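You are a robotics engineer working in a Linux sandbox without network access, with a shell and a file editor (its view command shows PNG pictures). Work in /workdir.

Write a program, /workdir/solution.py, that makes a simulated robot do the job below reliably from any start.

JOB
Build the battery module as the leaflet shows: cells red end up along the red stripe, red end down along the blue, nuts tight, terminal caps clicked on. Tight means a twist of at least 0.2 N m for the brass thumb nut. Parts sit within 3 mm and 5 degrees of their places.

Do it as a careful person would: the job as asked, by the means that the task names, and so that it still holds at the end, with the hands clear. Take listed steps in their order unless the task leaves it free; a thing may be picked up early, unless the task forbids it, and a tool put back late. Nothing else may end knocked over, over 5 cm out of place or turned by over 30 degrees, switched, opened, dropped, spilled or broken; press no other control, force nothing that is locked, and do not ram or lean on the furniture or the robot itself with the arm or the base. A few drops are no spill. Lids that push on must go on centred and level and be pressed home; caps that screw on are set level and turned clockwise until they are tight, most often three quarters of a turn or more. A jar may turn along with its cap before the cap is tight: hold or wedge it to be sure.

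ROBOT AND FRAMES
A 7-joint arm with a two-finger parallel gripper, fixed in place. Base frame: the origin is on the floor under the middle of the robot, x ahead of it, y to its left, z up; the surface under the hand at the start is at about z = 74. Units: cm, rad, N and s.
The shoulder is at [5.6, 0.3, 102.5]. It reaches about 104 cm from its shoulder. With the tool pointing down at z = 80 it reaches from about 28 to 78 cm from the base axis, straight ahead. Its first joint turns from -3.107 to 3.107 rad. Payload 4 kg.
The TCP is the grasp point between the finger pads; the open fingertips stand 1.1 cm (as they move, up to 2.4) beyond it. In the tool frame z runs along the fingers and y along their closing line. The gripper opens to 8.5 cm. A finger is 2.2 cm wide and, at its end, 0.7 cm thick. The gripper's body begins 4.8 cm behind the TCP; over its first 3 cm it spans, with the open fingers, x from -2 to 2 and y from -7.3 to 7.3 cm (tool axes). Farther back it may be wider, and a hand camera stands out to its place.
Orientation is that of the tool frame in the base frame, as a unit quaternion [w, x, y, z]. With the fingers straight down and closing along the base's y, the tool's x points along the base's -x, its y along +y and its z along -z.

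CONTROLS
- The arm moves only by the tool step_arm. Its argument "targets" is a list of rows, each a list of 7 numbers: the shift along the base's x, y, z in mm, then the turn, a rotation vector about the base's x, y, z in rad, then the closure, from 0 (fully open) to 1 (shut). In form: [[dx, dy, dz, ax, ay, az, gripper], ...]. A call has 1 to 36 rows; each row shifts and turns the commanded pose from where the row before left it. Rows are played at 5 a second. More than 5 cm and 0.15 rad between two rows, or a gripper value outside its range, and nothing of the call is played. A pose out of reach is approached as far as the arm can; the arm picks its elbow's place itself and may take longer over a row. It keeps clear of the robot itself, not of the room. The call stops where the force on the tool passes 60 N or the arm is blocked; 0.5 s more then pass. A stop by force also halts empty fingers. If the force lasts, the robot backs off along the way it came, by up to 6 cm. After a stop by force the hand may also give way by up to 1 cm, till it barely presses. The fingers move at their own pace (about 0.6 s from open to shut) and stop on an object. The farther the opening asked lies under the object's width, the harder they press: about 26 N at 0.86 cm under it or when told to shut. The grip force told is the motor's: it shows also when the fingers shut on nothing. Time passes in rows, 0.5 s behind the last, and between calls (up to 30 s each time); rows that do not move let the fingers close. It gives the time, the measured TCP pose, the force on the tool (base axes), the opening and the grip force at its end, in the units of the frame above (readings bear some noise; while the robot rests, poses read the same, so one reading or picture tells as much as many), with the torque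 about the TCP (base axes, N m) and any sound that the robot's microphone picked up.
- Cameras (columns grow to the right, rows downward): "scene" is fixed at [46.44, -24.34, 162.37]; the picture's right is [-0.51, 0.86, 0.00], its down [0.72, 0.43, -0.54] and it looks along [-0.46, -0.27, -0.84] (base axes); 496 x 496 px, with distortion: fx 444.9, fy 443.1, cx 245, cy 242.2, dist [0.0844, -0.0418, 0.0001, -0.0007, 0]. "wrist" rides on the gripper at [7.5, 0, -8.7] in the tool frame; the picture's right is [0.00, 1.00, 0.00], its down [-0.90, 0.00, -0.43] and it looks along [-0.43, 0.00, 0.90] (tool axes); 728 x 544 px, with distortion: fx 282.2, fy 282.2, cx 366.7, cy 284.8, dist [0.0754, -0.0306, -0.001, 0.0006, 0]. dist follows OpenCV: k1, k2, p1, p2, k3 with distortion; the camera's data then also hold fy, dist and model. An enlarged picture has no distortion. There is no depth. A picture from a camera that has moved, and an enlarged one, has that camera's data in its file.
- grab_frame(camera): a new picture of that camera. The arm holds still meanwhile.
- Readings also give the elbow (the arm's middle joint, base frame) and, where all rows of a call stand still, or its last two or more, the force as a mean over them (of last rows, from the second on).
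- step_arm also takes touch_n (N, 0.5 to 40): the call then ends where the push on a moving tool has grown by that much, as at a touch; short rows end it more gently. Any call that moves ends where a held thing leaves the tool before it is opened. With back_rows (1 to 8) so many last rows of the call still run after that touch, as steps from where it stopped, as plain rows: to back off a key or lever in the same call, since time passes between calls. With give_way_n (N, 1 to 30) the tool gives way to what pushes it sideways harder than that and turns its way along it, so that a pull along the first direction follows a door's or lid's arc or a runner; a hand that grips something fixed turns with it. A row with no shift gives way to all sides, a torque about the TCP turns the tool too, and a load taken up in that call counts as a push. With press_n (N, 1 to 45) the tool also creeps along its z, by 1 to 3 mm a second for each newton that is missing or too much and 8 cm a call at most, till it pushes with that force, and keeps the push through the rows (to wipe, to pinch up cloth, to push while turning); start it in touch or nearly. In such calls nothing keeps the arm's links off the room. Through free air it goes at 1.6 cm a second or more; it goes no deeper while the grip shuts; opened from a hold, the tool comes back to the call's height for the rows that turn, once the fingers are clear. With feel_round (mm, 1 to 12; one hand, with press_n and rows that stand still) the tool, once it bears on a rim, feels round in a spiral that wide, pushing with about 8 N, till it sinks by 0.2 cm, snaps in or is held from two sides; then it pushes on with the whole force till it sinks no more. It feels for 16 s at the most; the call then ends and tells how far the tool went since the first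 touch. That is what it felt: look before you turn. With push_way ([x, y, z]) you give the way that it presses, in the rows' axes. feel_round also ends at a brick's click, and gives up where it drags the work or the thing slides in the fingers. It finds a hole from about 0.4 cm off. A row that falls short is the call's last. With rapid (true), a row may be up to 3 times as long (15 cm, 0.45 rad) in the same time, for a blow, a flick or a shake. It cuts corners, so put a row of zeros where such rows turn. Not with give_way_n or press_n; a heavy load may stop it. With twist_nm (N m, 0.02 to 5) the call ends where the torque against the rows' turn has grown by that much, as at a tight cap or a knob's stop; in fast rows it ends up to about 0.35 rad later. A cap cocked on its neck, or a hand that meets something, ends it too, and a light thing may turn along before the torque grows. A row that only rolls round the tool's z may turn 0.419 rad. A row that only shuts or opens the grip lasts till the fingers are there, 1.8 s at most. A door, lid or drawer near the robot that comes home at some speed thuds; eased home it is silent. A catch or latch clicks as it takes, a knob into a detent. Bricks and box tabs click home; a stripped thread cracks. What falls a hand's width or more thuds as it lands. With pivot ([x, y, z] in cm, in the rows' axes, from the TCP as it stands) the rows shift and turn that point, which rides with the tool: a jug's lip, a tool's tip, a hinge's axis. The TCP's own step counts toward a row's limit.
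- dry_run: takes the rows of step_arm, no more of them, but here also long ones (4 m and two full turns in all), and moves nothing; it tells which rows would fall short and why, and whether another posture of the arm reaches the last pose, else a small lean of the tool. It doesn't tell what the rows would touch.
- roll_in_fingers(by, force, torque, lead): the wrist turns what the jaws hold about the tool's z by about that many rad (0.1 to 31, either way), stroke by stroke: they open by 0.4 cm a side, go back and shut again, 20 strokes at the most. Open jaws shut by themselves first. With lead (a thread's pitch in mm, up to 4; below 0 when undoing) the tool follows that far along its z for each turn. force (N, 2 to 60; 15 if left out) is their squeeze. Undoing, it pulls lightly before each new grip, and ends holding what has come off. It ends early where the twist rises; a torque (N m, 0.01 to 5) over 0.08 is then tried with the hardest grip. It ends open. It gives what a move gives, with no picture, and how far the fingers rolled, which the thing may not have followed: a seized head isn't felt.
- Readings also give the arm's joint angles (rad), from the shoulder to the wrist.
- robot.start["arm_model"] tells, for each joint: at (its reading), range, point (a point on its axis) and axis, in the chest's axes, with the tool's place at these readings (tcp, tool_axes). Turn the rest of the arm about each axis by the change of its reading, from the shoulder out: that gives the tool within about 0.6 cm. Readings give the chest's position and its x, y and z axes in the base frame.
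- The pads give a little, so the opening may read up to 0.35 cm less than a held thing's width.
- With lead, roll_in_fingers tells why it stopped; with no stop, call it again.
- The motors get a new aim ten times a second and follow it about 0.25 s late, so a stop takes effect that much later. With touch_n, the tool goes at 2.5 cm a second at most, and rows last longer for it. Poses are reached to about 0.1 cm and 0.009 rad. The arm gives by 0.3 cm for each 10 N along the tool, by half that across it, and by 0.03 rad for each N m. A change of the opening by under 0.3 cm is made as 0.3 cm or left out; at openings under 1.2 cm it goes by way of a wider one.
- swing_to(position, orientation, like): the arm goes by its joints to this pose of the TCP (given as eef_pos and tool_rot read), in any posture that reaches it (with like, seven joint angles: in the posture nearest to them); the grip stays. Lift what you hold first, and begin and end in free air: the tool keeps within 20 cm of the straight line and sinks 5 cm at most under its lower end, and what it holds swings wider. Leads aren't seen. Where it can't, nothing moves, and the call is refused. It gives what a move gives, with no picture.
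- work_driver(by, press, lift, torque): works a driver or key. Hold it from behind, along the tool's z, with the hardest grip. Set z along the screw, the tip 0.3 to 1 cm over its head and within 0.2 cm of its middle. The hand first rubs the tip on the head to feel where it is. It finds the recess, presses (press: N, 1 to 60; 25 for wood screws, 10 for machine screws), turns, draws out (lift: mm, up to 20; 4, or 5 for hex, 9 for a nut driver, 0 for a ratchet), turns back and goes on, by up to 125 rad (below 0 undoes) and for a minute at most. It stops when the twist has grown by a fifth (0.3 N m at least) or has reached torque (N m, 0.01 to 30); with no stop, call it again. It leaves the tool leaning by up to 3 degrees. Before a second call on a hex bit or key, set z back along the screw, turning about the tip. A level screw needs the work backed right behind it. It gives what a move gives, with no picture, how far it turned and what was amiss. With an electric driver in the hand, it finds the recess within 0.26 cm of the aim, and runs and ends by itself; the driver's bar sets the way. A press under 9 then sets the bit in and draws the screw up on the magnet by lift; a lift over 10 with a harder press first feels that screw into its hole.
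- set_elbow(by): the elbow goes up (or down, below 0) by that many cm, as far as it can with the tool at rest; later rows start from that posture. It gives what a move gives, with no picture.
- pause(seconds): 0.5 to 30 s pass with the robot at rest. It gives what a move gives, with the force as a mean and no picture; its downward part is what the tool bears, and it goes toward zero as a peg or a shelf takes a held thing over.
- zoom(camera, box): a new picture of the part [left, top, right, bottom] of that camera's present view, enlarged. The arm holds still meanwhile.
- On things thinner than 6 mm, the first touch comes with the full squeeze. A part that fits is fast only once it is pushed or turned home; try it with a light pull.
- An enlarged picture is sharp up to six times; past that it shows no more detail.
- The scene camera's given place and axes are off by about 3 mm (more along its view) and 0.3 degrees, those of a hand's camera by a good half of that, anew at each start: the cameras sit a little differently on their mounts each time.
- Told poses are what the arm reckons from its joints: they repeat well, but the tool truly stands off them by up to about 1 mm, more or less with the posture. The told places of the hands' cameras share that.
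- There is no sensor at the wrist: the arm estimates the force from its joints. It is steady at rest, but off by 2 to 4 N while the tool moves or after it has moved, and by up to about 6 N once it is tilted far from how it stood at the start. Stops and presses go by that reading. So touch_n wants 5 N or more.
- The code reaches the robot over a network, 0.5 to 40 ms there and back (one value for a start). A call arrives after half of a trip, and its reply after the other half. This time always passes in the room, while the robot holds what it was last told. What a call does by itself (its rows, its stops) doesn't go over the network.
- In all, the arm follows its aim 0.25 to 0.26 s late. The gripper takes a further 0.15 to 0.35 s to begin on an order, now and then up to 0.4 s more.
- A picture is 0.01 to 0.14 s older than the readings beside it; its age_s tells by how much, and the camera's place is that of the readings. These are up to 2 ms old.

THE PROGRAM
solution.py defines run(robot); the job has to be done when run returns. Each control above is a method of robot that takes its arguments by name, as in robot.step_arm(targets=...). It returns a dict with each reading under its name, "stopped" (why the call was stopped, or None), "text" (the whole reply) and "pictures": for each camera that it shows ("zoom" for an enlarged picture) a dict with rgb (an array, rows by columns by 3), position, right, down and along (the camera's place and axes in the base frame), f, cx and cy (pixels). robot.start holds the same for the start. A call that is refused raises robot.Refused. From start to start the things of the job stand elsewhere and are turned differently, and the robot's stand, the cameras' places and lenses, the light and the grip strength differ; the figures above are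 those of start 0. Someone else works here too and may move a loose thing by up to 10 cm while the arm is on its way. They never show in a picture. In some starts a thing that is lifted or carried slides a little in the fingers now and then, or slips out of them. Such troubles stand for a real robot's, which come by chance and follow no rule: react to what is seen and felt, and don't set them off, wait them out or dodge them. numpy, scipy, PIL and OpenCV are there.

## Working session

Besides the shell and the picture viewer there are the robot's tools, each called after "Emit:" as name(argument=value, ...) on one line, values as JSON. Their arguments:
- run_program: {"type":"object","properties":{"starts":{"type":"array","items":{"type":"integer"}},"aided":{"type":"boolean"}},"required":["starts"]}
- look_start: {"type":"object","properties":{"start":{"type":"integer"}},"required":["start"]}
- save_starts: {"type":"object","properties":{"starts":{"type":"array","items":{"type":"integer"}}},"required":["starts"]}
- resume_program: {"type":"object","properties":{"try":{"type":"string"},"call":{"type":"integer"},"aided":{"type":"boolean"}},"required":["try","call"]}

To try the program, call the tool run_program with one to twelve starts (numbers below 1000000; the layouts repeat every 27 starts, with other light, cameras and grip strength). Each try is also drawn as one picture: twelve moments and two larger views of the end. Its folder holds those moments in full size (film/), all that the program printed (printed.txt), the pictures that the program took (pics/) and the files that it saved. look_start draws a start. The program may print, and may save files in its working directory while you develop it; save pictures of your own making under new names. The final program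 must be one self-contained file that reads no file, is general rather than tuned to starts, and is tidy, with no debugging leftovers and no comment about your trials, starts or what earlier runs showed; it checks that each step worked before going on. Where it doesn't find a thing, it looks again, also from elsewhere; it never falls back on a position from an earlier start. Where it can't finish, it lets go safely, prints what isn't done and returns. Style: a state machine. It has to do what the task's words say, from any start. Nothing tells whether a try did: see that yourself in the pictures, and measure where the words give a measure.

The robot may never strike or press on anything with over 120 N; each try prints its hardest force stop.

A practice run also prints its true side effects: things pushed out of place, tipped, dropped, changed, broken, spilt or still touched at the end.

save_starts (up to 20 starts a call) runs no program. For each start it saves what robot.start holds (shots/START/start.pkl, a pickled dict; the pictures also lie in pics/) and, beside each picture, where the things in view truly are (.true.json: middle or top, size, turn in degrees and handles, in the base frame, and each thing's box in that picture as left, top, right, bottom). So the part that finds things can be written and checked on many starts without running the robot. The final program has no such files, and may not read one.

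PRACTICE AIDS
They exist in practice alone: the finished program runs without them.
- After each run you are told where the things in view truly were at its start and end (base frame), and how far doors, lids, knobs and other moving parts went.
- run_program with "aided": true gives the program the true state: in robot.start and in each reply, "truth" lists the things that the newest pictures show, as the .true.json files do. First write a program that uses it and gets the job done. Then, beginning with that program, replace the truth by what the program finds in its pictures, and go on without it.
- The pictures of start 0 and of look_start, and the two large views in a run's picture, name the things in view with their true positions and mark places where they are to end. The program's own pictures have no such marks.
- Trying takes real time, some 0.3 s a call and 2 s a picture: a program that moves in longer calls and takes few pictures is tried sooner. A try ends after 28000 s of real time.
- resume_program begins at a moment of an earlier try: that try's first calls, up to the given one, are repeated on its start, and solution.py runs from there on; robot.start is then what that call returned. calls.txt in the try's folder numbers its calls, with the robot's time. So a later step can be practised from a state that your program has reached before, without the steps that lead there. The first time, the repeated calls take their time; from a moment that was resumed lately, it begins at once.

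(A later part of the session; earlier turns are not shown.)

```bash
cd /workdir && cat src/30_vision*
```

```text
# ---------------------------------------------------------------- pictures

NEUTRAL = (0.0, 0.0, 130.0)     # colour cast toward red and toward blue, and the table's brightness


def colour_maps(rgb, valid, balance):
    """For each colour name, how well each pixel matches it (0 to 1).

    The table's teal serves as the reference for colour cast and brightness; where little of it
    shows, the given balance does. Overexposed pixels match every colour that may have burnt out.
    """
    red, green, blue = np.moveaxis(cv2.GaussianBlur(rgb, (0, 0), 0.6) + 6, -1, 0)
    burnt_red, burnt = ramp(red, 250, 257), ramp(np.minimum(red, green), 250, 257)
    warm, cold = np.log(red / green), np.log(blue / green)
    table = valid & (np.abs(warm + 0.3) < 0.15) & (np.abs(cold + 0.02) < 0.12) & (green > 60)
    level = balance[2]
    if table.mean() > 0.15:
        balance = np.median(warm[table]) + 0.28, np.median(cold[table]) + 0.015, np.median(green[table])
        share, total = (cv2.resize(cv2.GaussianBlur(image[::4, ::4].astype(np.float32), (0, 0), 7), green.shape[::-1])
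                        for image in (table, table * green))
        level = (total + 0.02 * balance[2]) / (share + 0.02)
    warm, cold = warm - balance[0], cold - balance[1]
    light = np.log(green / level)
    grey = ramp(warm, -0.19, -0.11) * ramp(warm, 0.25, 0.15) * ramp(cold, -0.2, -0.12) * ramp(cold, 0.16, 0.09)
    teal = ramp(warm, -0.1, -0.17) * ramp(warm, -0.75, -0.6) * ramp(cold, -0.17, -0.1) * ramp(cold, 0.12, 0.06)
    maps = {
        'table': teal * ramp(light, -0.9, -0.55) * ramp(light, 0.45, 0.3),
        'green': ramp(cold, -0.08, -0.17) * ramp(warm, -0.1, -0.22),
        'red': ramp(warm, 0.12, 0.3) * ramp(cold + 0.2 * warm, -0.25, -0.12),
        'orange': ramp(warm + 0.15 * (burnt_red - burnt), 0.1, 0.22) * ramp(cold + 0.2 * warm, -0.08, -0.2),
        'yellow': ramp(cold, -0.08, -0.15) * ramp(warm + 0.4 * cold, 0.12, 0.04) * ramp(warm, -0.2, -0.1),
        'blue': ramp(cold, 0.03, 0.09),
        'dark': np.maximum(grey * ramp(light, -0.05, -0.25), ramp(light, -0.4, -0.65) * ramp(warm, 0.3, 0.2)
                           * ramp(np.abs(cold), 0.25, 0.15)),
        'metal': np.maximum(grey * ramp(light, -0.6, -0.35), ramp(light, 0.25, 0.4) * ramp(cold, -0.16, -0.1)),
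        'paper': ramp(warm, -0.09, -0.03) * ramp(light, -0.15, 0.1),
    }
    maps['brass'] = maps['yellow'] * ramp(cold, -0.38, -0.5)
    maps['yellow'] = np.maximum(maps['yellow'], burnt)
    for name in ('metal', 'paper'):
        maps[name] = np.maximum(maps[name], burnt * ramp(cold, -0.2, -0.12))
    maps['ground'] = np.maximum(maps['table'], maps['blue'] * ramp(cold, 0.5, 0.4))
    maps['cell'] = np.maximum(maps['green'], maps['red'])
    maps['bar'] = np.maximum(maps['metal'], ramp(warm, 0.0, 0.08) * ramp(cold + 0.2 * warm, 0.05, 0.0))
    return Colours(maps, warmth=warm - cold, balance=balance)


class Colours(dict):
    """Colour maps that also answer to names like 'not red' and 'metal or blue'."""

    def __missing__(self, name):
        if name.startswith('not '):
            self[name] = 1 - self[name[4:]]
        else:
            first, second = name.split(' or ')
            self[name] = np.maximum(self[first], self[second])
        return self[name]


class View:
    """A picture without distortion, and the pose of its camera."""

    def __init__(self, picture, correction=np.eye(4), hand=Solids(), balance=NEUTRAL):
        rgb = np.asarray(picture['rgb'], np.float32)
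        self.height, self.width = rgb.shape[:2]
        self.focal, self.centre = float(picture['f']), np.array([picture['cx'], picture['cy']], float)
        self.valid = np.ones(rgb.shape[:2], bool)
        if 'dist' in picture:
            lens, ideal = (np.array([[self.focal, 0, self.centre[0]], [0, fy, self.centre[1]], [0, 0, 1]])
                           for fy in (picture['fy'], self.focal))
            u, v = cv2.initUndistortRectifyMap(lens, np.array(picture['dist'], float), None, ideal,
                                               (self.width, self.height), cv2.CV_32FC1)
            rgb = np.clip(cv2.remap(rgb, u, v, cv2.INTER_CUBIC, borderMode=cv2.BORDER_REPLICATE), 0, 255)
            self.valid = (u > 0) & (v > 0) & (u < self.width - 1) & (v < self.height - 1)
        left, _, right = np.linalg.svd(np.column_stack([picture[k] for k in ('right', 'down', 'along')]))
        self.told = pose(picture['position'], left @ right)
        self.pose = self.told @ correction
        self.hand, self.balance = hand, balance
        self.rgb = rgb
        self.smooth = cv2.GaussianBlur(rgb, (0, 0), 0.7)

    @property
    def eye(self):
        return self.pose[:3, 3]

    def colours(self):
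        return colour_maps(self.rgb, self.valid, self.balance)

    def clear(self):
        """Mask of the pixels that show something other than the hand."""
        v, u = np.mgrid[1.5:self.height + 1.5:4, 1.5:self.width + 1.5:4]
        ends = self.eye + 40 * self.rays(np.c_[u.ravel(), v.ravel()])
        hidden = self.hand.crossed(self.eye, ends, 0.15).reshape(u.shape)
        return self.valid & ~hidden.repeat(4, 0).repeat(4, 1)[:self.height, :self.width]

    def axes_toward(self, point):
        """Axes whose z runs along the line of sight to a point."""
        return turn(shortest_turn(self.pose[:3, 2], point - self.eye)) @ self.pose[:3, :3]

    def project(self, points):
        local = (np.asarray(points) - self.eye) @ self.pose[:3, :3]
        return self.focal * local[..., :2] / np.maximum(local[..., 2:], 0.05) + self.centre

    def rays(self, pixels):
        return unit(np.c_[(pixels - self.centre) / self.focal, np.ones(len(pixels))] @ self.pose[:3, :3].T)

    def on_plane(self, pixels, z):
        rays = self.rays(pixels)
        return self.eye + rays * (z - self.eye[2]) / np.minimum(rays[:, 2:], -0.05)

    def lookup(self, image, pixels):
        """Values of an image at the pixels; zero outside the picture."""
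        u, v = np.moveaxis(np.rint(pixels).astype(int), -1, 0)
        inside = (u >= 1) & (v >= 1) & (u < self.width - 1) & (v < self.height - 1)
        return image[v * inside, u * inside] * inside

    def sharpness(self, point):
        """Pixels per cm of the table's plane at a point."""
        return self.focal * abs(self.eye[2] - point[2]) / distance(self.eye, point) ** 2

    def fill(self, mask, corners, value):
        """Paints the outline of a convex body into a mask."""
        if np.max((corners - self.eye) @ self.pose[:3, 2]) > 1:
            pixels = np.clip(self.project(corners), -20000, 20000).astype(np.int32)
            cv2.fillConvexPoly(mask, cv2.convexHull(pixels), int(value))

    def cover(self, solids, grow=0.0):
        """Mask of the pixels that the solids cover."""
        mask = np.zeros((self.height, self.width), np.uint8)
        for corners in solids.hulls(grow):
            self.fill(mask, corners, 1)
        return mask > 0


# ---------------------------------------------------------------- finding by colour

def colour_score(view, shape, poses, known, hue=None, blockers=None):
    """How well the shape's colours match at each pose (0 to 1), and the share that is in sight.

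    Pixels outside the mask known speak neither for nor against a pose. With a hue, the part may lie
    on anything: its first patch has to show that hue, and its surroundings must not. With blockers,
    the part's own spots count wherever those do not hide them.
    """
    poses = np.reshape(poses, (-1, 4, 4))
    spots = shape.spots
    own = np.concatenate([[not beside] * len(points) for _, points, beside in shape.patches])
    telling = own & np.concatenate([['not ' not in colour] * len(points) for colour, points, _ in shape.patches])
    scores, shares = [], []
    for batch in np.array_split(poses, len(poses) // 2000 + 1):
        middle = batch[:, :3, :3] @ spots.mean(0) + batch[:, :3, 3]
        toward_eye = np.einsum('hji,hj->hi', batch[:, :3, :3], view.eye - middle)
        shown = shape.sight[np.argmax(toward_eye @ DIRECTIONS.T, axis=1)]
        places = spots @ batch[:, :3, :3].transpose(0, 2, 1) + batch[:, None, :3, 3]
        pixels = view.project(places)
        seen = view.lookup(known, pixels)
        if blockers is not None:
            hidden = (blockers + view.hand).crossed(places.reshape(-1, 3), view.eye).reshape(seen.shape)
            seen = np.where(own, view.lookup(view.valid, pixels) & ~hidden, seen)
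        seen &= shown
        logs, weights, first = 0.0, 1e-6, 0
        for colour, points, beside in shape.patches:
            if hue and (beside or not first):
                colour = 'not ' * beside + hue
            part = slice(first, first + len(points))
            first += len(points)
            count, hidden = seen[:, part].sum(1), (shown[:, part] & ~seen[:, part]).sum(1)
            matched = (view.lookup(view.colours[colour], pixels[:, part]) * seen[:, part]).sum(1)
            weight = np.minimum(count + 0.3 * hidden, 4) / 4
            logs = logs + weight * np.log(0.03 + (matched + 0.15 * hidden + 0.05) / (count + 0.3 * hidden + 0.1))
            weights = weights + weight
        scores.append(np.exp(logs / weights) * (shown[:, telling].sum(1) >= 4))
        shares.append(seen[:, telling].sum(1) / np.maximum(shown[:, telling].sum(1), 4))
    return np.concatenate(scores), np.concatenate(shares)


def nudged(T, deltas, pivot, axes):
    """The pose after each delta: a shift and a turn about the pivot, both in the given axes."""
    deltas = np.reshape(deltas, (-1, 6))
    turns = turn(deltas[:, 3:] @ axes.T)
    poses = np.tile(np.eye(4), (len(deltas), 1, 1))
    poses[:, :3, :3] = turns @ T[:3, :3]
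    poses[:, :3, 3] = turns @ (T[:3, 3] - pivot) + pivot + deltas[:, :3] @ axes.T
    return poses


RANDOM = np.random.default_rng(1)


def climb(view, shape, T, sigma, known, hue=None, axes=np.eye(3)):
    """Improves a pose's colour score by a shrinking random search."""
    pivot = carry(T, shape.spots.mean(0))
    mean, sigma = np.zeros(6), np.array(sigma, float)
    for _ in range(4):
        deltas = mean + sigma * RANDOM.standard_normal((150, 6))
        scores, _ = colour_score(view, shape, nudged(T, deltas, pivot, axes), known, hue)
        best = deltas[np.argsort(-scores)[:15]]
        mean, sigma = best.mean(0), best.std(0) + 0.15 * sigma
    return nudged(T, mean, pivot, axes)[0]


def seed_places(view, mask, heights, pitch):
    """Where the pixels of a mask lie on planes at these heights, thinned out and shuffled."""
    v, u = np.nonzero(mask)
    places = np.vstack([view.on_plane(np.c_[u, v], z)[:, :2] for z in heights])
    return RANDOM.permutation(np.unique(np.rint(places / pitch), axis=0) * pitch)


def proposals(view, kind, rest, region, known, most):
    """The best-scoring places of a kind of part in one resting pose, within a region of the picture."""
    colour, heights = kind.seed
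    span = kind.span if abs(rest[2, 2]) > 0.9 else 2 * np.pi
    yaws = np.arange(0, span, 0.12 if kind.radius > 2 else 0.25) if span else [0.0]
    seeds = region & (view.colours[colour] > 0.5)
    places = seed_places(view, seeds, TABLE + np.array(heights), kind.pitch)[:60000 // len(yaws)]
    if not len(places):
        return []
    middle = carry(rest, kind.shape.spots.mean(0)) * (kind.radius < 2) * (1, 1, 0)
    poses = np.repeat([at(z=TABLE, yaw=yaw) @ shifted(rest, -middle) for yaw in yaws], len(places), axis=0)
    places = np.tile(places, (len(yaws), 1))
    poses[:, :2, 3] += places
    scores, _ = colour_score(view, kind.shape, poses, known)
    sigma, found = (kind.pitch, kind.pitch, 0, 0, 0, 0.08 if span else 0), []
    while len(found) < most and scores.max() > 0.45:
        best = np.argmax(scores)
        found.append(climb(view, kind.shape, poses[best], sigma, known))
        scores[np.linalg.norm(places - places[best], axis=1) < max(1.5, 0.7 * kind.radius)] = 0
    return found


def stray_proposals(view, kind, hue, solids, region, known, most, variety):
    """The best-scoring poses of a part that may lie in any attitude, on the table or on the solids.

    With variety, several attitudes are proposed for the same place.
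    """
    places = seed_places(view, region & known & (view.colours[hue] > 0.5), [TABLE], kind.pitch)[:1200]
    if not len(places):
        return []
    feet = np.c_[places, np.full(len(places), TABLE)]
    slopes, heights = (view.eye - feet) / (view.eye[2] - TABLE), np.arange(0, 12, 0.25)
    gaps = np.minimum(solids.gap(feet[:, None] + slopes[:, None] * heights[:, None], 1.5), heights)
    middle, halves = kind.shape.solids.poses[0, :3, 3], kind.shape.solids.halves[0]
    free = (gaps >= halves.min() - 0.1) & (np.minimum.accumulate(gaps[:, ::-1], axis=1)[:, ::-1] >= 0)
    rays, levels = np.nonzero(free[:, 1:] & ~free[:, :-1])
    if not len(rays):
        return []
    count = min(50000, 1000 * len(rays))
    pick = RANDOM.integers(len(rays), size=count)
    angles = RANDOM.normal(0, (10, 0.25, 0.35), (count, 3)) + np.outer(RANDOM.integers(4, size=count), UP * np.pi / 2)
    poses = np.tile(np.eye(4), (count, 1, 1))
    poses[:, :3, :3] = Rotation.from_euler('ZYX', angles).as_matrix()
    drop = -(poses[:, 2, :3] @ (np.vstack(kind.shape.solids.hulls()) - middle).T).min(1)
    height = np.maximum(heights[levels[pick] + 1] + RANDOM.random(count) * (drop - halves.min()), drop)
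    middles = feet[rays[pick]] + slopes[rays[pick]] * height[:, None]
    poses[:, :3, 3] = middles - poses[:, :3, :3] @ middle
    scores, _ = colour_score(view, kind.shape, poses, known, hue)
    sigma, found = np.array([0.7 * kind.pitch] * 2 + [0.3] + [0.25 / halves.max() ** 0.5] * 3), []
    while len(found) < most and scores.max() > 0.5:
        best = np.argmax(scores)
        found.append(climb(view, kind.shape, poses[best], sigma, known, hue, view.axes_toward(middles[best])))
        near = np.linalg.norm(middles - middles[best], axis=1) < max(1.2, 0.5 * halves.max())
        agreement = (poses[:, :3, :3] * poses[best, :3, :3]).sum(1)[:, 0 if kind.span else 2:]
        scores[near & (agreement.min(1) > (0.9 if variety else -2))] = 0
    return found


# ---------------------------------------------------------------- measuring by edges

@dataclass
class Fit:
    pose: np.ndarray
    support: float = 0.0        # share of the edges in sight that lie on an edge of the picture
    share: float = 0.0          # share of the edges that are in sight
    matches: tuple = ()         # points of the shape, their pixels, normals and weights


def edges_in_sight(view, shape, T, blockers):
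    edges = shape.edges_from(carry(inverse(T), view.eye))
    edges = edges[~shape.solids.moved(T).crossed(carry(T, edges[:, :3]), view.eye)]
    points = carry(T, edges[:, :3])
    seen = view.lookup(view.valid, view.project(points)) & ~(blockers + view.hand).crossed(points, view.eye)
    return edges[seen], edges[seen, 6].sum() / max(edges[:, 6].sum(), 1e-6)


def edge_profiles(view, pixels, normals, reach):
    """Strength of the picture's edges across each model edge, at offsets up to reach."""
    step = max(0.5, reach / 24)
    lag = max(1, int(round(0.75 / step)))
    offsets = np.arange(-int(reach / step) - lag, int(reach / step) + lag + 1) * step
    lines = pixels[:, None] + offsets[:, None] * normals[:, None]
    along = normals[:, None, ::-1] * (1, -1)
    colours = np.mean([cv2.remap(view.smooth, (lines + k * along).astype(np.float32), None, cv2.INTER_LINEAR,
                                 borderMode=cv2.BORDER_REPLICATE) for k in (-1.5, 0, 1.5)], axis=0)
    change = np.linalg.norm(colours[:, 2 * lag:] - colours[:, :-2 * lag], axis=2)
    level = colours.mean((1, 2))[:, None]
    return offsets[lag:-lag], change / (level + 40)


def edge_peaks(offsets, strength):
    """Offset and merit (0 to 1) of every peak in the profiles."""
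    before, here, after = strength[:, :-2], strength[:, 1:-1], strength[:, 2:]
    part = 0.5 * (before - after) / np.minimum(before - 2 * here + after, -1e-9)
    merit = here ** 2 / (here ** 2 + 0.07 ** 2) * (here >= before) * (here > after)
    merit *= np.sqrt(here / (strength.max(1, keepdims=True) + 1e-9))
    return offsets[1:-1] + np.clip(part, -1, 1) * (offsets[1] - offsets[0]), merit


def best_jump(offsets, strength, slopes, weights, sigma):
    """The delta that brings most edges onto edges of the picture, by a shrinking random search."""
    merit = (strength ** 2 / (strength ** 2 + 0.2 ** 2)).astype(np.float32)
    step, rows = offsets[1] - offsets[0], np.arange(len(strength))
    mean, scatter = np.zeros(6), sigma.copy()
    for count, blur in ((1500, 2.5), (500, 2.0), (300, 1.2), (200, 0.8)):
        soft = cv2.GaussianBlur(merit, (15, 1), blur)
        deltas = mean + scatter * RANDOM.standard_normal((count, 6))
        columns = np.clip(np.rint((deltas @ slopes.T - offsets[0]) / step).astype(int), 0, len(offsets) - 1)
        scores = soft[rows, columns] @ weights / weights.sum() - 0.002 * ((deltas / sigma) ** 2).sum(1)
        best = deltas[np.argsort(-scores)[:8]]
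        mean, scatter = best[:3].mean(0), 0.7 * best.std(0) + 0.1 * scatter
    return mean


def fit_edges(view, shape, start, sigma, blockers=Solids(), pivot=None, axes=np.eye(3)):
    """Fits a shape's edges to the picture. sigma tells how uncertain the start is in each delta."""
    sigma = np.maximum(sigma, 1e-4)
    pivot = carry(start, shape.edges[:, :3].mean(0)) if pivot is None else pivot
    delta = np.zeros(6)
    for reach in (None, 7.0, 4.0, 3.0):
        T = nudged(start, delta, pivot, axes)[0]
        edges, share = edges_in_sight(view, shape, T, blockers)
        if len(edges) < 12:
            return Fit(start)
        points, weights = carry(T, edges[:, :3]), edges[:, 6]
        pixels = view.project(points)
        normals = unit(view.project(points + 0.01 * edges[:, 3:6] @ T[:3, :3].T) - pixels)[:, ::-1] * (-1, 1)
        probes = nudged(start, delta + 1e-3 * np.eye(6), pivot, axes)
        slopes = np.column_stack([((view.project(carry(probe, edges[:, :3])) - pixels) * normals).sum(1) * 1e3
                                  for probe in probes])
        if reach is None:
            reach = 2.5 * np.percentile(np.linalg.norm(slopes * sigma, axis=1), 80)
            if reach > 3:
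                delta = best_jump(*edge_profiles(view, pixels, normals, min(reach + 2, 150)), slopes, weights, sigma)
            continue
        peaks, merit = edge_peaks(*edge_profiles(view, pixels, normals, reach))
        step = np.zeros(6)
        for width in np.linspace(reach / 2.5, reach / 4, 4):
            belief = merit * np.exp(-0.5 * ((peaks - (slopes @ step)[:, None]) / width) ** 2)
            total = belief.sum(1)
            aim, trust = (belief * peaks).sum(1) / (total + 1e-9), weights * total / (total + 0.15)
            weighted = slopes * (trust * min(1.0, 40 / weights.sum()) / 0.2)[:, None]
            step = np.linalg.solve(weighted.T @ slopes + np.diag(sigma ** -2.0), weighted.T @ aim - delta / sigma ** 2)
        delta = delta + step
    near = (merit * (np.abs(peaks - (slopes @ step)[:, None]) < 1.3)).max(1)
    return Fit(nudged(start, delta, pivot, axes)[0], float(near @ weights / weights.sum()), share,
               (edges[:, :3], pixels + aim[:, None] * normals, normals, trust))


def calibrate(views, fits):
    """The wrist camera's offset from its told place, and the pose of the standing thing that all views show."""
    start = at(*fits[0].pose[:2, 3], TABLE, yaw_of(fits[0].pose))
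    sigma = np.array([0.25, 0.25, 0.25, 0.004, 0.004, 0.004, 5, 5, 0.02, 0.002, 0.002, 1])

    def unpack(x):
        return pose(x[:3], turn(x[3:6])), nudged(start, x[6:], start[:3, 3], np.eye(3))[0]

    def misfit(x):
        correction, T = unpack(x)
        errors = [x / sigma]
        for view, fit in zip(views, fits):
            points, pixels, normals, trust = fit.matches
            view.pose = view.told @ correction
            errors.append(((view.project(carry(T, points)) - pixels) * normals).sum(1) * np.sqrt(trust) * 0.6)
        return np.concatenate(errors)

    return unpack(least_squares(misfit, np.zeros(12), x_scale=sigma, loss='soft_l1').x)
```

```bash
cd /workdir && cat src/40_world*
```

```text
# ---------------------------------------------------------------- what lies where

SHOULDER = np.array([6.0, 0.0, 102.5])
OWN_SPACE = 45.0            # radius round the shoulder in which nothing stands but the table
SEARCH_ORDER = (['leaflet'], ['base'], ['frame', 'clamp'], ['tray'], ['cell'], ['cooler', 'bar'], ['nut'],
                ['red cap'], ['rack'], ['black cap'])


def reach_of(point):
    return float(np.hypot(point[0] - SHOULDER[0], point[1] - SHOULDER[1]))


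def bearing_of(point):
    return float(np.arctan2(point[1] - SHOULDER[1], point[0] - SHOULDER[0]))


def outward(point):
    return unit((point - SHOULDER) * (1, 1, 0))


def convincing(colour, fit):
    return colour > 0.65 and fit.support > 0.3 and colour + fit.support > 1.28


@dataclass(eq=False)
class Thing:
    name: str
    pose: np.ndarray
    warmth: float = 0.0         # how coppery it has looked
    merit: float = 0.0          # how well it matched when last seen
    sharpness: float = 0.0      # pixels per cm of the picture that it was last measured in
    showing: float = 0.0        # how well it matches in the newest picture
    askew: bool = False         # it is in none of its usual resting poses
    sure: bool = True           # its attitude is beyond doubt

    @property
    def kind(self):
        return KINDS[self.name]

    @property
    def solids(self):
        return self.kind.shape.solids.moved(self.pose)

    @property
    def skin(self):
        return carry(self.pose, self.kind.shape.skin)

    @property
    def middle(self):
        return carry(self.pose, self.kind.shape.solids.poses[0, :3, 3])


class Ground:
    """A map of the table's top, in squares of 1 cm. Walls and clutter lie outside of what it knows."""
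    CORNER = np.array([-80, -85])

    def __init__(self):
        self.grid = lattice(np.arange(175) + self.CORNER[0], np.arange(171) + self.CORNER[1], TABLE).reshape(171, 175, 3)
        self.bare = np.zeros(self.grid.shape[:2], bool)
        self.inland = self.beyond = None

    @staticmethod
    def depths(mask):
        return cv2.distanceTransform(mask.astype(np.uint8), cv2.DIST_L2, 5)

    def update(self, view, solids):
        pixels = view.project(self.grid)
        seen = view.lookup(view.clear & ~view.cover(solids, 0.8), pixels)
        seen &= np.linalg.norm(self.grid[..., :2] - view.eye[:2], axis=2) < 1.3 * (view.eye[2] - TABLE)
        self.bare[seen] = view.lookup(cv2.dilate(view.colours['table'], np.ones((3, 3))), pixels)[seen] > 0.4
        top = (self.bare | (solids.gap(self.grid, 3.0) < 3.0)).astype(np.uint8)
        top = cv2.morphologyEx(top, cv2.MORPH_CLOSE, np.ones((11, 11), np.uint8)) > 0
        self.inland = self.depths(top)
        self.beyond = self.depths(~top & (np.linalg.norm(self.grid[..., :2] - SHOULDER[:2], axis=2) > OWN_SPACE))

    def values(self, image, points):
        x, y = np.clip(np.rint(np.reshape(points, (-1, 3))[:, :2] - self.CORNER), 0, (174, 170)).astype(int).T
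        return image[y, x]

    def margin(self, points):
        """How far the points are from the edge of the known table top."""
        return self.values(self.inland, points)

    def overhang(self, points):
        """How far the points stand out over what is not known to be free."""
        return float(self.values(self.beyond, points).max())

    def bare_spots(self, vacated):
        """Places on the table, and the radius of bare table round each; the vacated solids count as gone."""
        room = self.depths(self.bare | (vacated.gap(self.grid, 3.0) < 2.0))
        return self.grid[room > 2], room[room > 2]


class World:
    """The things on the table, kept up to date from pictures."""

    def __init__(self):
        self.ground = Ground()
        self.things = []            # all that is on the table, the base included
        self.mounted = []           # parts of the module, with poses in the base's frame
        self.held = None
        self.astray = {}            # kinds that are sought in every attitude, each with poses to try first
        self.mirages = []           # places at which a stray part only seemed to be

    def all(self, name):
        return [thing for thing in self.things if thing.name == name]

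    def one(self, name):
        return next(iter(self.all(name)), None)

    def expected(self, name):
        """How many things of a kind should be on the table."""
        return KINDS[name].count - sum(thing.name == name for thing in self.mounted + [self.held] if thing)

    def missing(self, name):
        return max(0, self.expected(name) - len(self.all(name)))

    def unsure(self):
        return [thing for thing in self.things if not thing.sure]

    def lose(self, name, hints=()):
        """From now on, a part of this kind may lie anywhere and in any attitude."""
        self.astray[name], self.mirages = list(hints), []

    def drop(self, things):
        self.things = [thing for thing in self.things if thing not in things]

    def shape_of(self, thing):
        """The thing's shape; that of the base includes what is mounted on it."""
        if thing.name != 'base' or not self.mounted:
            return thing.kind.shape
        shape = Shape()
        shape.include(thing.kind.shape, np.eye(4))
        for part in self.mounted:
            shape.include(part.kind.shape, part.pose)
        return shape

    def pieces(self):
        """All things and mounted parts, each where it is in the room."""
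        parts = [Thing(part.name, base.pose @ part.pose) for base in self.all('base') for part in self.mounted]
        return self.things + parts + ([self.held] if self.held else [])

    def solids(self, but=()):
        return sum((piece.solids for piece in self.pieces() if piece not in but), Solids())

    def surroundings(self, thing):
        """The solids of all that is not the thing, or mounted on it."""
        others = self.things + [self.held] if thing.name == 'base' else self.pieces()
        return sum((other.solids for other in others if other and other is not thing), Solids())

    # ---- one thing

    def measure(self, view, thing, slack, blockers, either_way=True):
        """Fits a thing near its pose. It rests on the table, unless it is askew or on the rack."""
        axes, spin = np.eye(3), min(0.1, 0.4 * slack / thing.kind.radius ** 0.5) if thing.kind.span else 0
        if thing.askew:
            axes, spin = view.axes_toward(thing.middle), 0.5 * min(slack, 0.5) / thing.solids.halves.max() ** 0.5
            sigma = [0.5 * slack, 0.5 * slack, 1.4 * slack, spin, spin, spin]
        elif thing.name in ('frame', 'clamp'):
            sigma = [slack, slack, slack, 0.25 * slack, 0.15 * slack, spin]
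        else:
            sigma = [slack, slack, 0, 0, 0, 0.2 * slack if abs(thing.pose[2, 2]) < 0.5 else spin]
        starts = [thing.pose] + ([thing.pose @ at(yaw=np.pi)] if thing.name == 'bar' and either_way else [])
        fits = [fit_edges(view, self.shape_of(thing), start, np.array(sigma), blockers, axes=axes) for start in starts]
        return max(fits, key=lambda fit: fit.support)

    @staticmethod
    def note_warmth(view, bar, T):
        spots = view.project(carry(T, bar.kind.shape.patches[0][1]))
        warmth = view.lookup(view.colours['warmth'], spots)[view.lookup(view.clear, spots)]
        if len(warmth) > 8:
            bar.warmth = max(bar.warmth, float(np.percentile(warmth, 70)))

    def telling(self, view, thing):
        """Mask of the pixels in which no other known thing has the colour of this one."""
        others = [piece for piece in self.pieces() if piece is not thing]
        patches = [(carry(other.pose, points), colour in HUES[thing.name]) for other in others
                   for colour, points, beside in other.kind.shape.patches if not beside and 'not ' not in colour]
        alike = np.zeros(view.clear.shape, np.uint8)
        margin = lattice((-0.6, 0.6), (-0.6, 0.6), (-0.8, 0.1))
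        for points, matches in sorted(patches, key=lambda patch: round(patch[0][:, 2].mean(), 1)):
            view.fill(alike, (points[:, None] + margin * matches).reshape(-1, 3), matches)
        twins = sum((other.solids for other in others if other.name in (thing.name, 'leaflet')), Solids())
        return view.clear & (alike == 0) & ~view.cover(twins, 0.1)

    def judge(self, view, thing, T, known=None):
        """Colour score of a thing at a pose, and the share of it that is in sight."""
        others = self.solids(but=[thing])
        if known is None:
            known = self.telling(view, thing) if thing.askew else view.clear & ~view.cover(others, 0.1)
        hue = HUES[thing.name][0] if thing.askew else None
        (score,), (share,) = colour_score(view, thing.kind.shape, T, known, hue, others)
        return score, share

    def confirm(self, view, thing):
        """Measures a thing anew. True: it is there; False: it is gone; None: the picture leaves a doubt."""
        score, share = self.judge(view, thing, thing.pose)
        thing.showing = 0.0
        if share < 0.35:
            return None
        fit = self.measure(view, thing, 0.35, self.surroundings(thing), either_way=not thing.askew)
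        fitted, _ = self.judge(view, thing, fit.pose)
        sharpness = view.sharpness(thing.middle) * fit.share
        if convincing(fitted, fit):
            if thing.name == 'bar':
                self.note_warmth(view, thing, fit.pose)
            thing.showing = fitted + fit.support + 0.4 * share
            thing.merit = max(thing.merit, thing.showing)
            moved = distance(fit.pose[:3, 3], thing.pose[:3, 3]) > 0.4 and fitted > score + 0.05
            if moved or sharpness > 0.7 * thing.sharpness:
                thing.pose, thing.sharpness = fit.pose, sharpness
            return True if fit.support > 0.72 or thing.name in ('cell', 'base') else None
        colour, telling = max(score, fitted), sharpness > min(10.0, 0.7 * thing.sharpness)
        gone = colour < 0.3 or (telling and fit.support < 0.7 and (colour < 0.5 or fit.support < 0.25))
        return False if share > 0.5 and gone else None

    def plausible(self, thing):
        if thing.name == 'leaflet':
            return reach_of(thing.pose[:3, 3]) > 65 and thing.pose[:3, 1] @ outward(thing.pose[:3, 3]) > 0.8
        if thing.name in self.astray and any(distance(thing.middle, place) < 1.5 for place in self.mirages):
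            return False
        if not thing.askew:
            return True
        height = thing.skin[:, 2].min() - TABLE
        twins = [other for other in self.pieces() if other.name == thing.name]
        return (height > -0.6 and min(height, self.solids().gap(thing.skin).min()) < 0.9
                and all(distance(thing.middle, twin.middle) > 1.3 for twin in twins))

    def accept(self, view, thing, fit, known=None):
        """Rates a newly fitted thing. Tells whether it matches well enough."""
        thing.pose = fit.pose
        if fit.support < 0.3 or not self.plausible(thing):
            return False
        score, share = self.judge(view, thing, fit.pose, known)
        thing.merit = score + fit.support + 0.4 * share - 0.1 * thing.askew
        thing.sharpness, thing.showing = view.sharpness(thing.middle) * fit.share, fit.support
        if thing.name == 'bar':
            self.note_warmth(view, thing, fit.pose)
        return convincing(score, fit) and share > (0.25 if thing.name in ('leaflet', 'rack') else 0.45)

    # ---- the whole picture

    @staticmethod
    def table_region(view):
        """Mask of the table top within the arm's working range."""
        table = ((view.colours['table'] > 0.6) & view.clear).astype(np.uint8)
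        table = cv2.morphologyEx(table, cv2.MORPH_OPEN, np.ones((9, 9), np.uint8))
        region = np.zeros_like(table)
        if table.any():
            cv2.fillConvexPoly(region, cv2.convexHull(cv2.findNonZero(table)), 1)
        v, u = np.nonzero(region)
        region[v, u] = np.linalg.norm(view.on_plane(np.c_[u, v], TABLE)[:, :2] - SHOULDER[:2], axis=1) < 104
        return (region > 0) & view.clear

    def seek(self, view, name, region):
        """Things in their usual resting poses that match where the picture shows something unknown."""
        kind, tray, solids = KINDS[name], self.one('tray'), self.solids()
        known = view.clear & ~view.cover(solids, 0.1)
        starts = [start for rest in kind.rests
                  for start in proposals(view, kind, rest, region & known, known, 2 * self.missing(name) + 1)]
        if name == 'cell' and tray:
            holes = [tray.pose @ at(x, y, 0.4) for x, y in TRAY_HOLES]
            starts = [start for start in starts if tray.solids.gap(carry(start, UP * 3.25) - UP * 2) > 0]
            starts += [hole @ rest for hole in holes for rest in (UPRIGHT, RED_END_DOWN)
                       if all(distance(cell.middle[:2], hole[:2, 3]) > 1.5 for cell in self.all('cell'))]
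        things = [Thing(name, start, sure=name not in self.astray) for start in starts]
        return [thing for thing in things
                if self.accept(view, thing, self.measure(view, thing, 0.8 if name == 'frame' else 0.25, solids), known)]

    def seek_strays(self, view, name, region, hints, close=False):
        """Parts of a kind that match in any attitude, also on top of other things."""
        solids, known = self.solids(), self.telling(view, Thing(name, np.eye(4)))
        starts = stray_proposals(view, KINDS[name], HUES[name][0], solids, region, known, 30 if close else 6, close)
        found = []
        for start, slack in [*itertools.product(starts, [0.5]), *itertools.product(hints, (0.4, 1.5))]:
            thing = Thing(name, start, askew=True, sure=False)
            thing.pose = self.measure(view, thing, slack, solids).pose
            if self.accept(view, thing, self.measure(view, thing, 0.3, solids, either_way=False), known):
                found.append(thing)
        return found

    @staticmethod
    def same_place(view, a, b):
        if a.name == b.name == 'cell' and not (a.askew or b.askew):
            return distance(a.middle, b.middle) < 1.6
        covers = view.cover(a.solids), view.cover(b.solids)
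        return (covers[0] & covers[1]).sum() > 0.4 * min(covers[0].sum(), covers[1].sum())

    def admit(self, view, old, new):
        """Takes in the best matches, as far as there are such parts and each has a place of its own."""
        kept = []
        for thing in sorted(old + new, key=lambda thing: -thing.merit):
            rivals = [other for other in kept if thing in new or other in new]
            if self.missing(thing.name) and not any(self.same_place(view, thing, other) for other in rivals):
                kept.append(thing)
                self.things.append(thing)

    def update(self, view):
        """Checks what is known against a picture and takes in what is new.

        Things that the picture leaves in doubt compete with what is found in it.
        """
        doubted = []
        for thing in list(self.things):
            there = self.confirm(view, thing)
            if there is False:
                self.things.remove(thing)
            elif there is None and not (thing.askew and thing.sure):
                doubted.append(thing)
        region = self.table_region(view)
        for names in SEARCH_ORDER:
            old = [thing for thing in doubted if thing.name in names]
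            self.drop(old)
            new = [thing for name in filter(self.expected, names) for thing in self.seek(view, name, region)]
            for thing in old:
                near = [other for other in new if other.name == thing.name and distance(other.middle, thing.middle) < 14]
                thing.merit -= 0.3 if any(other.merit > thing.showing + 0.1 for other in near) else 0.01
                for other in near:
                    if distance(other.middle, thing.middle) < 1.5 and other.pose[:3, 2] @ thing.pose[:3, 2] > 0.9:
                        other.warmth, other.sure = max(other.warmth, thing.warmth), thing.sure
            old += [thing for thing in self.things if thing.name in names]
            self.drop(old)
            self.admit(view, old, new)
        for name, hints in list(self.astray.items()):
            old = [thing for thing in self.all(name) if not thing.sure]
            if old or self.missing(name):
                self.drop(old)
                self.admit(view, old, self.seek_strays(view, name, region, hints))
            elif not any(thing.askew for thing in self.all(name)):
                del self.astray[name]
        self.ground.update(view, self.solids())

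    def pinpoint(self, view, thing):
        """Settles in an enlarged picture how an unsure part lies, or that it is not there."""
        self.things.remove(thing)
        hints = [thing.pose] + self.astray.get(thing.name, [])
        found = self.seek(view, thing.name, view.clear) + self.seek_strays(view, thing.name, view.clear, hints, True)
        best = max(found, key=lambda other: other.merit, default=None)
        if best and best.showing > 0.45:
            best.sure, best.warmth = True, max(best.warmth, thing.warmth)
            self.things.append(best)
        else:
            self.mirages.append(thing.middle)
```

```bash
cd /workdir && cat src/50_arm*
```

```text
# ---------------------------------------------------------------- the arm

UPPER_ARM, FOREARM, HAND_LENGTH = 42.07, 31.44, 30.95
STRETCH = 72.0              # farthest distance of the wrist from the shoulder that is used
SAFE_HEIGHT = 11.5          # above all the parts


class Setback(Exception):
    """A step has not gone as planned."""


def pointing_down(yaw, tilt=0.0, roll=0.0):
    """Tool axes with the camera's side toward yaw; tilt lifts that side, roll lifts one finger."""
    return (at(yaw=yaw) @ about_x(np.pi) @ about_y(tilt) @ about_x(roll))[:3, :3]


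def polar(reach, bearing, z):
    return np.array([SHOULDER[0] + reach * np.cos(bearing), SHOULDER[1] + reach * np.sin(bearing), z])


def wrist_of(T):
    return T[:3, 3] - HAND_LENGTH * T[:3, 2]


def strain(T, stretch=STRETCH):
    """How awkward a tool pose is for the arm with its elbow up; infinite where it can't be taken."""
    span = wrist_of(T) - SHOULDER
    length = np.linalg.norm(span)
    if not 24 < length <= stretch or np.hypot(span[0], span[1]) < 20:
        return np.inf
    left = unit(np.cross(UP, span))
    droop = np.arccos((length ** 2 + FOREARM ** 2 - UPPER_ARM ** 2) / (2 * length * FOREARM))
    forearm = turn(left * droop) @ span / length
    hinge = unit(np.cross(forearm, T[:3, 2]))
    bend = angle_between(forearm, T[:3, 2])
    twist = angle_between(-hinge, T[:3, 1])
    margins = np.array([bend - 0.2, 1.99 - bend, hinge @ left + 0.3, 2.75 - twist])
    if margins.min() < 0:
        return np.inf
    return 0.05 * twist ** 2 + 0.15 * max(0.0, length - 70) ** 2 + 20 * (np.maximum(0.2 - margins, 0) ** 2).sum()


def within_reach(T):
    """The pose, drawn toward the robot as far as needed."""
    span = wrist_of(T) - SHOULDER
    flat = np.hypot(span[0], span[1])
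    excess = max(0.0, flat - np.sqrt(max((STRETCH - 0.02) ** 2 - span[2] ** 2, 400)))
    return shifted(T, -excess * span * (1, 1, 0) / flat)


def arm_coordinates(T):
    """Reach, bearing, height, lean (2) and yaw; the last three are relative to the bearing."""
    bearing = bearing_of(T[:3, 3])
    axes = turn(-bearing * UP) @ T[:3, :3]
    lean = shortest_turn(-UP, axes[:, 2])
    return np.array([reach_of(T[:3, 3]), bearing, T[2, 3], lean[0], lean[1], yaw_of(turn(-lean) @ axes)])


def arm_pose(coordinates):
    reach, bearing, z, lean_x, lean_y, yaw = coordinates
    return pose(polar(reach, bearing, z), turn(bearing * UP) @ turn([lean_x, lean_y, 0]) @ pointing_down(yaw))


def sweep(start, end, pace=4.0):
    """Poses from start (left out) to end on an arc round the robot, easing in and out."""
    a, b = arm_coordinates(start), arm_coordinates(end)
    change = b - a
    length = np.linalg.norm(change[:3] * (1, max(a[0], b[0]), 1))
    angle = abs(change[1] + change[5]) + np.hypot(change[3], change[4]) + abs(change[1]) * np.hypot(a[3], a[4])
    count = int(np.ceil(1.3 * max(length / pace, angle / 0.135, 0.1)))
    share = np.arange(1, count + 1) / count
    share -= 0.3 * np.sin(2 * np.pi * share) / (2 * np.pi)
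    return [within_reach(arm_pose(a + s * change)) for s in share[:-1]] + [end]


def line(start, end, pace=3.0):
    """Poses from start (left out) to end on a straight line."""
    count = int(np.ceil(max(distance(start[:3, 3], end[:3, 3]) / pace, lean_between(start, end) / 0.13, 0.1)))
    return [blend(start, end, share) for share in np.arange(1, count + 1) / count]


class Arm:
    """The readings scatter a little, so moves are reckoned from the aim: the pose that the arm was sent to."""

    def __init__(self, robot):
        self.robot = robot
        self.reading = robot.start
        self.aim = self.pose
        self.closure = float(np.clip(1 - self.opening / FULL_OPENING, 0, 1))
        self.wound = False          # whether the wrist and the elbow may have left their usual posture

    @property
    def pose(self):
        w, x, y, z = self.reading['tool_rot']
        return pose(self.reading['eef_pos'], Rotation.from_quat([x, y, z, w]).as_matrix())

    @property
    def opening(self):
        return float(self.reading['grip_width'])

    @property
    def text(self):
        return self.reading['text'].lower()

    @property
    def snapped(self):
        return re.search(r'heard:.*(snap|click)', self.text) is not None

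    def solids(self):
        return hand_in_sight(self.opening).moved(self.pose)

    def note(self, reading):
        """Takes in the reply to a move whose end the robot chose."""
        self.reading = reading
        self.aim = self.pose

    def ask_opening(self, opening):
        """Sets the opening for the moves that follow."""
        self.closure = float(np.clip(1 - opening / FULL_OPENING, 0, 1))

    def play(self, poses, **options):
        """Moves through the poses. Returns why the arm stopped early, or None."""
        stations = [self.aim]
        for goal in poses:
            stations += line(stations[-1], goal, 4.8)
        for first in range(0, len(stations) - 1, 36):
            batch = stations[first:first + 37]
            rows = [[*map(float, 10 * (b[:3, 3] - a[:3, 3])), *map(float, turn_vector(b[:3, :3] @ a[:3, :3].T)), self.closure]
                    for a, b in zip(batch, batch[1:])]
            self.reading, self.aim = self.robot.step_arm(targets=rows, **options), batch[-1]
            if self.reading['stopped'] or options.keys() - {'touch_n'}:
                self.aim = self.pose
            if self.reading['stopped']:
                return self.reading['stopped']
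        return None

    def follow(self, poses, tolerance=0.2):
        """Moves through free air, and takes out what the arm then stands off the last pose."""
        goal = poses[-1]
        for _ in range(4):
            stop = self.play(poses)
            if stop:
                raise Setback(stop)
            self.aim = blend(self.aim, self.pose, 0.5 if distance(goal[:3, 3], self.pose[:3, 3]) < 0.25 else 1.0)
            miss, lean = distance(self.aim[:3, 3], goal[:3, 3]), lean_between(self.aim, goal)
            if miss < tolerance and lean < 0.003 + 0.03 * tolerance:
                return
            poses = [goal]
        if miss > 1.5 or lean > 0.15:
            self.wound = True
            raise Setback('the arm does not get there')

    def go(self, goal, tolerance=0.2, pace=3.0):
        """Moves through free air in a straight line."""
        self.follow(line(self.aim, goal, pace), tolerance)

    def feel(self, goal, force, pace=0.5, **options):
        """Moves in a line until the goal or a touch. Tells whether it touched."""
        stop = self.play(line(self.aim, goal, pace), touch_n=force, **options)
        if stop and 'force' not in stop:
            raise Setback(stop)
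        return bool(stop)

    def feel_round(self, force):
        """Feels in a spiral for the hole under the held part, and presses it in."""
        self.play([self.aim], press_n=force, feel_round=3, push_way=[0, 0, -1])

    def grip(self, opening):
        self.ask_opening(opening)
        self.play([self.aim] * 2)

    def roll(self, angle, **options):
        """Turns a nut down its thread, stroke by stroke. Returns how far the fingers rolled."""
        self.note(self.robot.roll_in_fingers(by=float(angle), force=15, lead=1.0, **options))
        self.ask_opening(self.opening)
        self.wound = True
        return float(re.search(r'fingers rolled: (\S+)', self.text).group(1))

    def unwind(self):
        """Turns the wrist toward the middle of its range and lifts the elbow. The TCP stays where it is."""
        twist = self.reading['joint angles'][6]
        self.play([self.aim @ at(yaw=share * (twist - np.clip(twist, -1.2, 1.2))) for share in (0.5, 1.0)])
        self.note(self.robot.set_elbow(by=30))
        self.wound = False

    def swing(self, goal):
        """Goes to a pose by the joints, into the posture with the elbow up."""
        x, y, z, w = map(float, Rotation.from_matrix(goal[:3, :3]).as_quat())
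        self.note(self.robot.swing_to(position=goal[:3, 3].tolist(), orientation=[w, x, y, z],
                                      like=[bearing_of(goal[:3, 3]), 0.1, 0, 1.4, 0, 1.9, 0]))


class Eye:
    """The camera on the wrist."""

    def __init__(self, robot, arm):
        self.robot, self.arm = robot, arm
        self.lens = robot.start['pictures']['wrist']
        self.mount = inverse(arm.pose) @ View(self.lens).told
        self.correction, self.balance = np.eye(4), NEUTRAL

    def wide(self):
        picture = self.robot.grab_frame(camera='wrist')['pictures']['wrist']
        view = View(picture, self.correction, self.arm.solids(), self.balance)
        self.balance = view.colours['balance']
        return view

    def close_up(self, points):
        """An enlarged picture of the points' surroundings."""
        lens, size = self.lens, np.array(self.lens['rgb'].shape[1::-1], float)
        local = carry(inverse(self.arm.pose @ self.mount @ self.correction), points)
        flat = local[:, :2] / np.maximum(local[:, 2:], 1.0)
        stretch = 1 + lens['dist'][0] * np.minimum((flat ** 2).sum(1, keepdims=True), 1.0)
        pixels = np.clip(lens['f'] * flat * stretch + (lens['cx'], lens['cy']), 0, size)
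        low, high = pixels.min(0), pixels.max(0)
        half = size / 2 * np.clip(((high - low) / size).max() + 0.03, 0.36, 0.9)
        middle = np.clip((low + high) / 2, half, size - half)
        box = [int(round(value)) for value in (*(middle - half), *(middle + half))]
        picture = self.robot.zoom(camera='wrist', box=box)['pictures']['zoom']
        return View(picture, self.correction, self.arm.solids(), self.balance)
```

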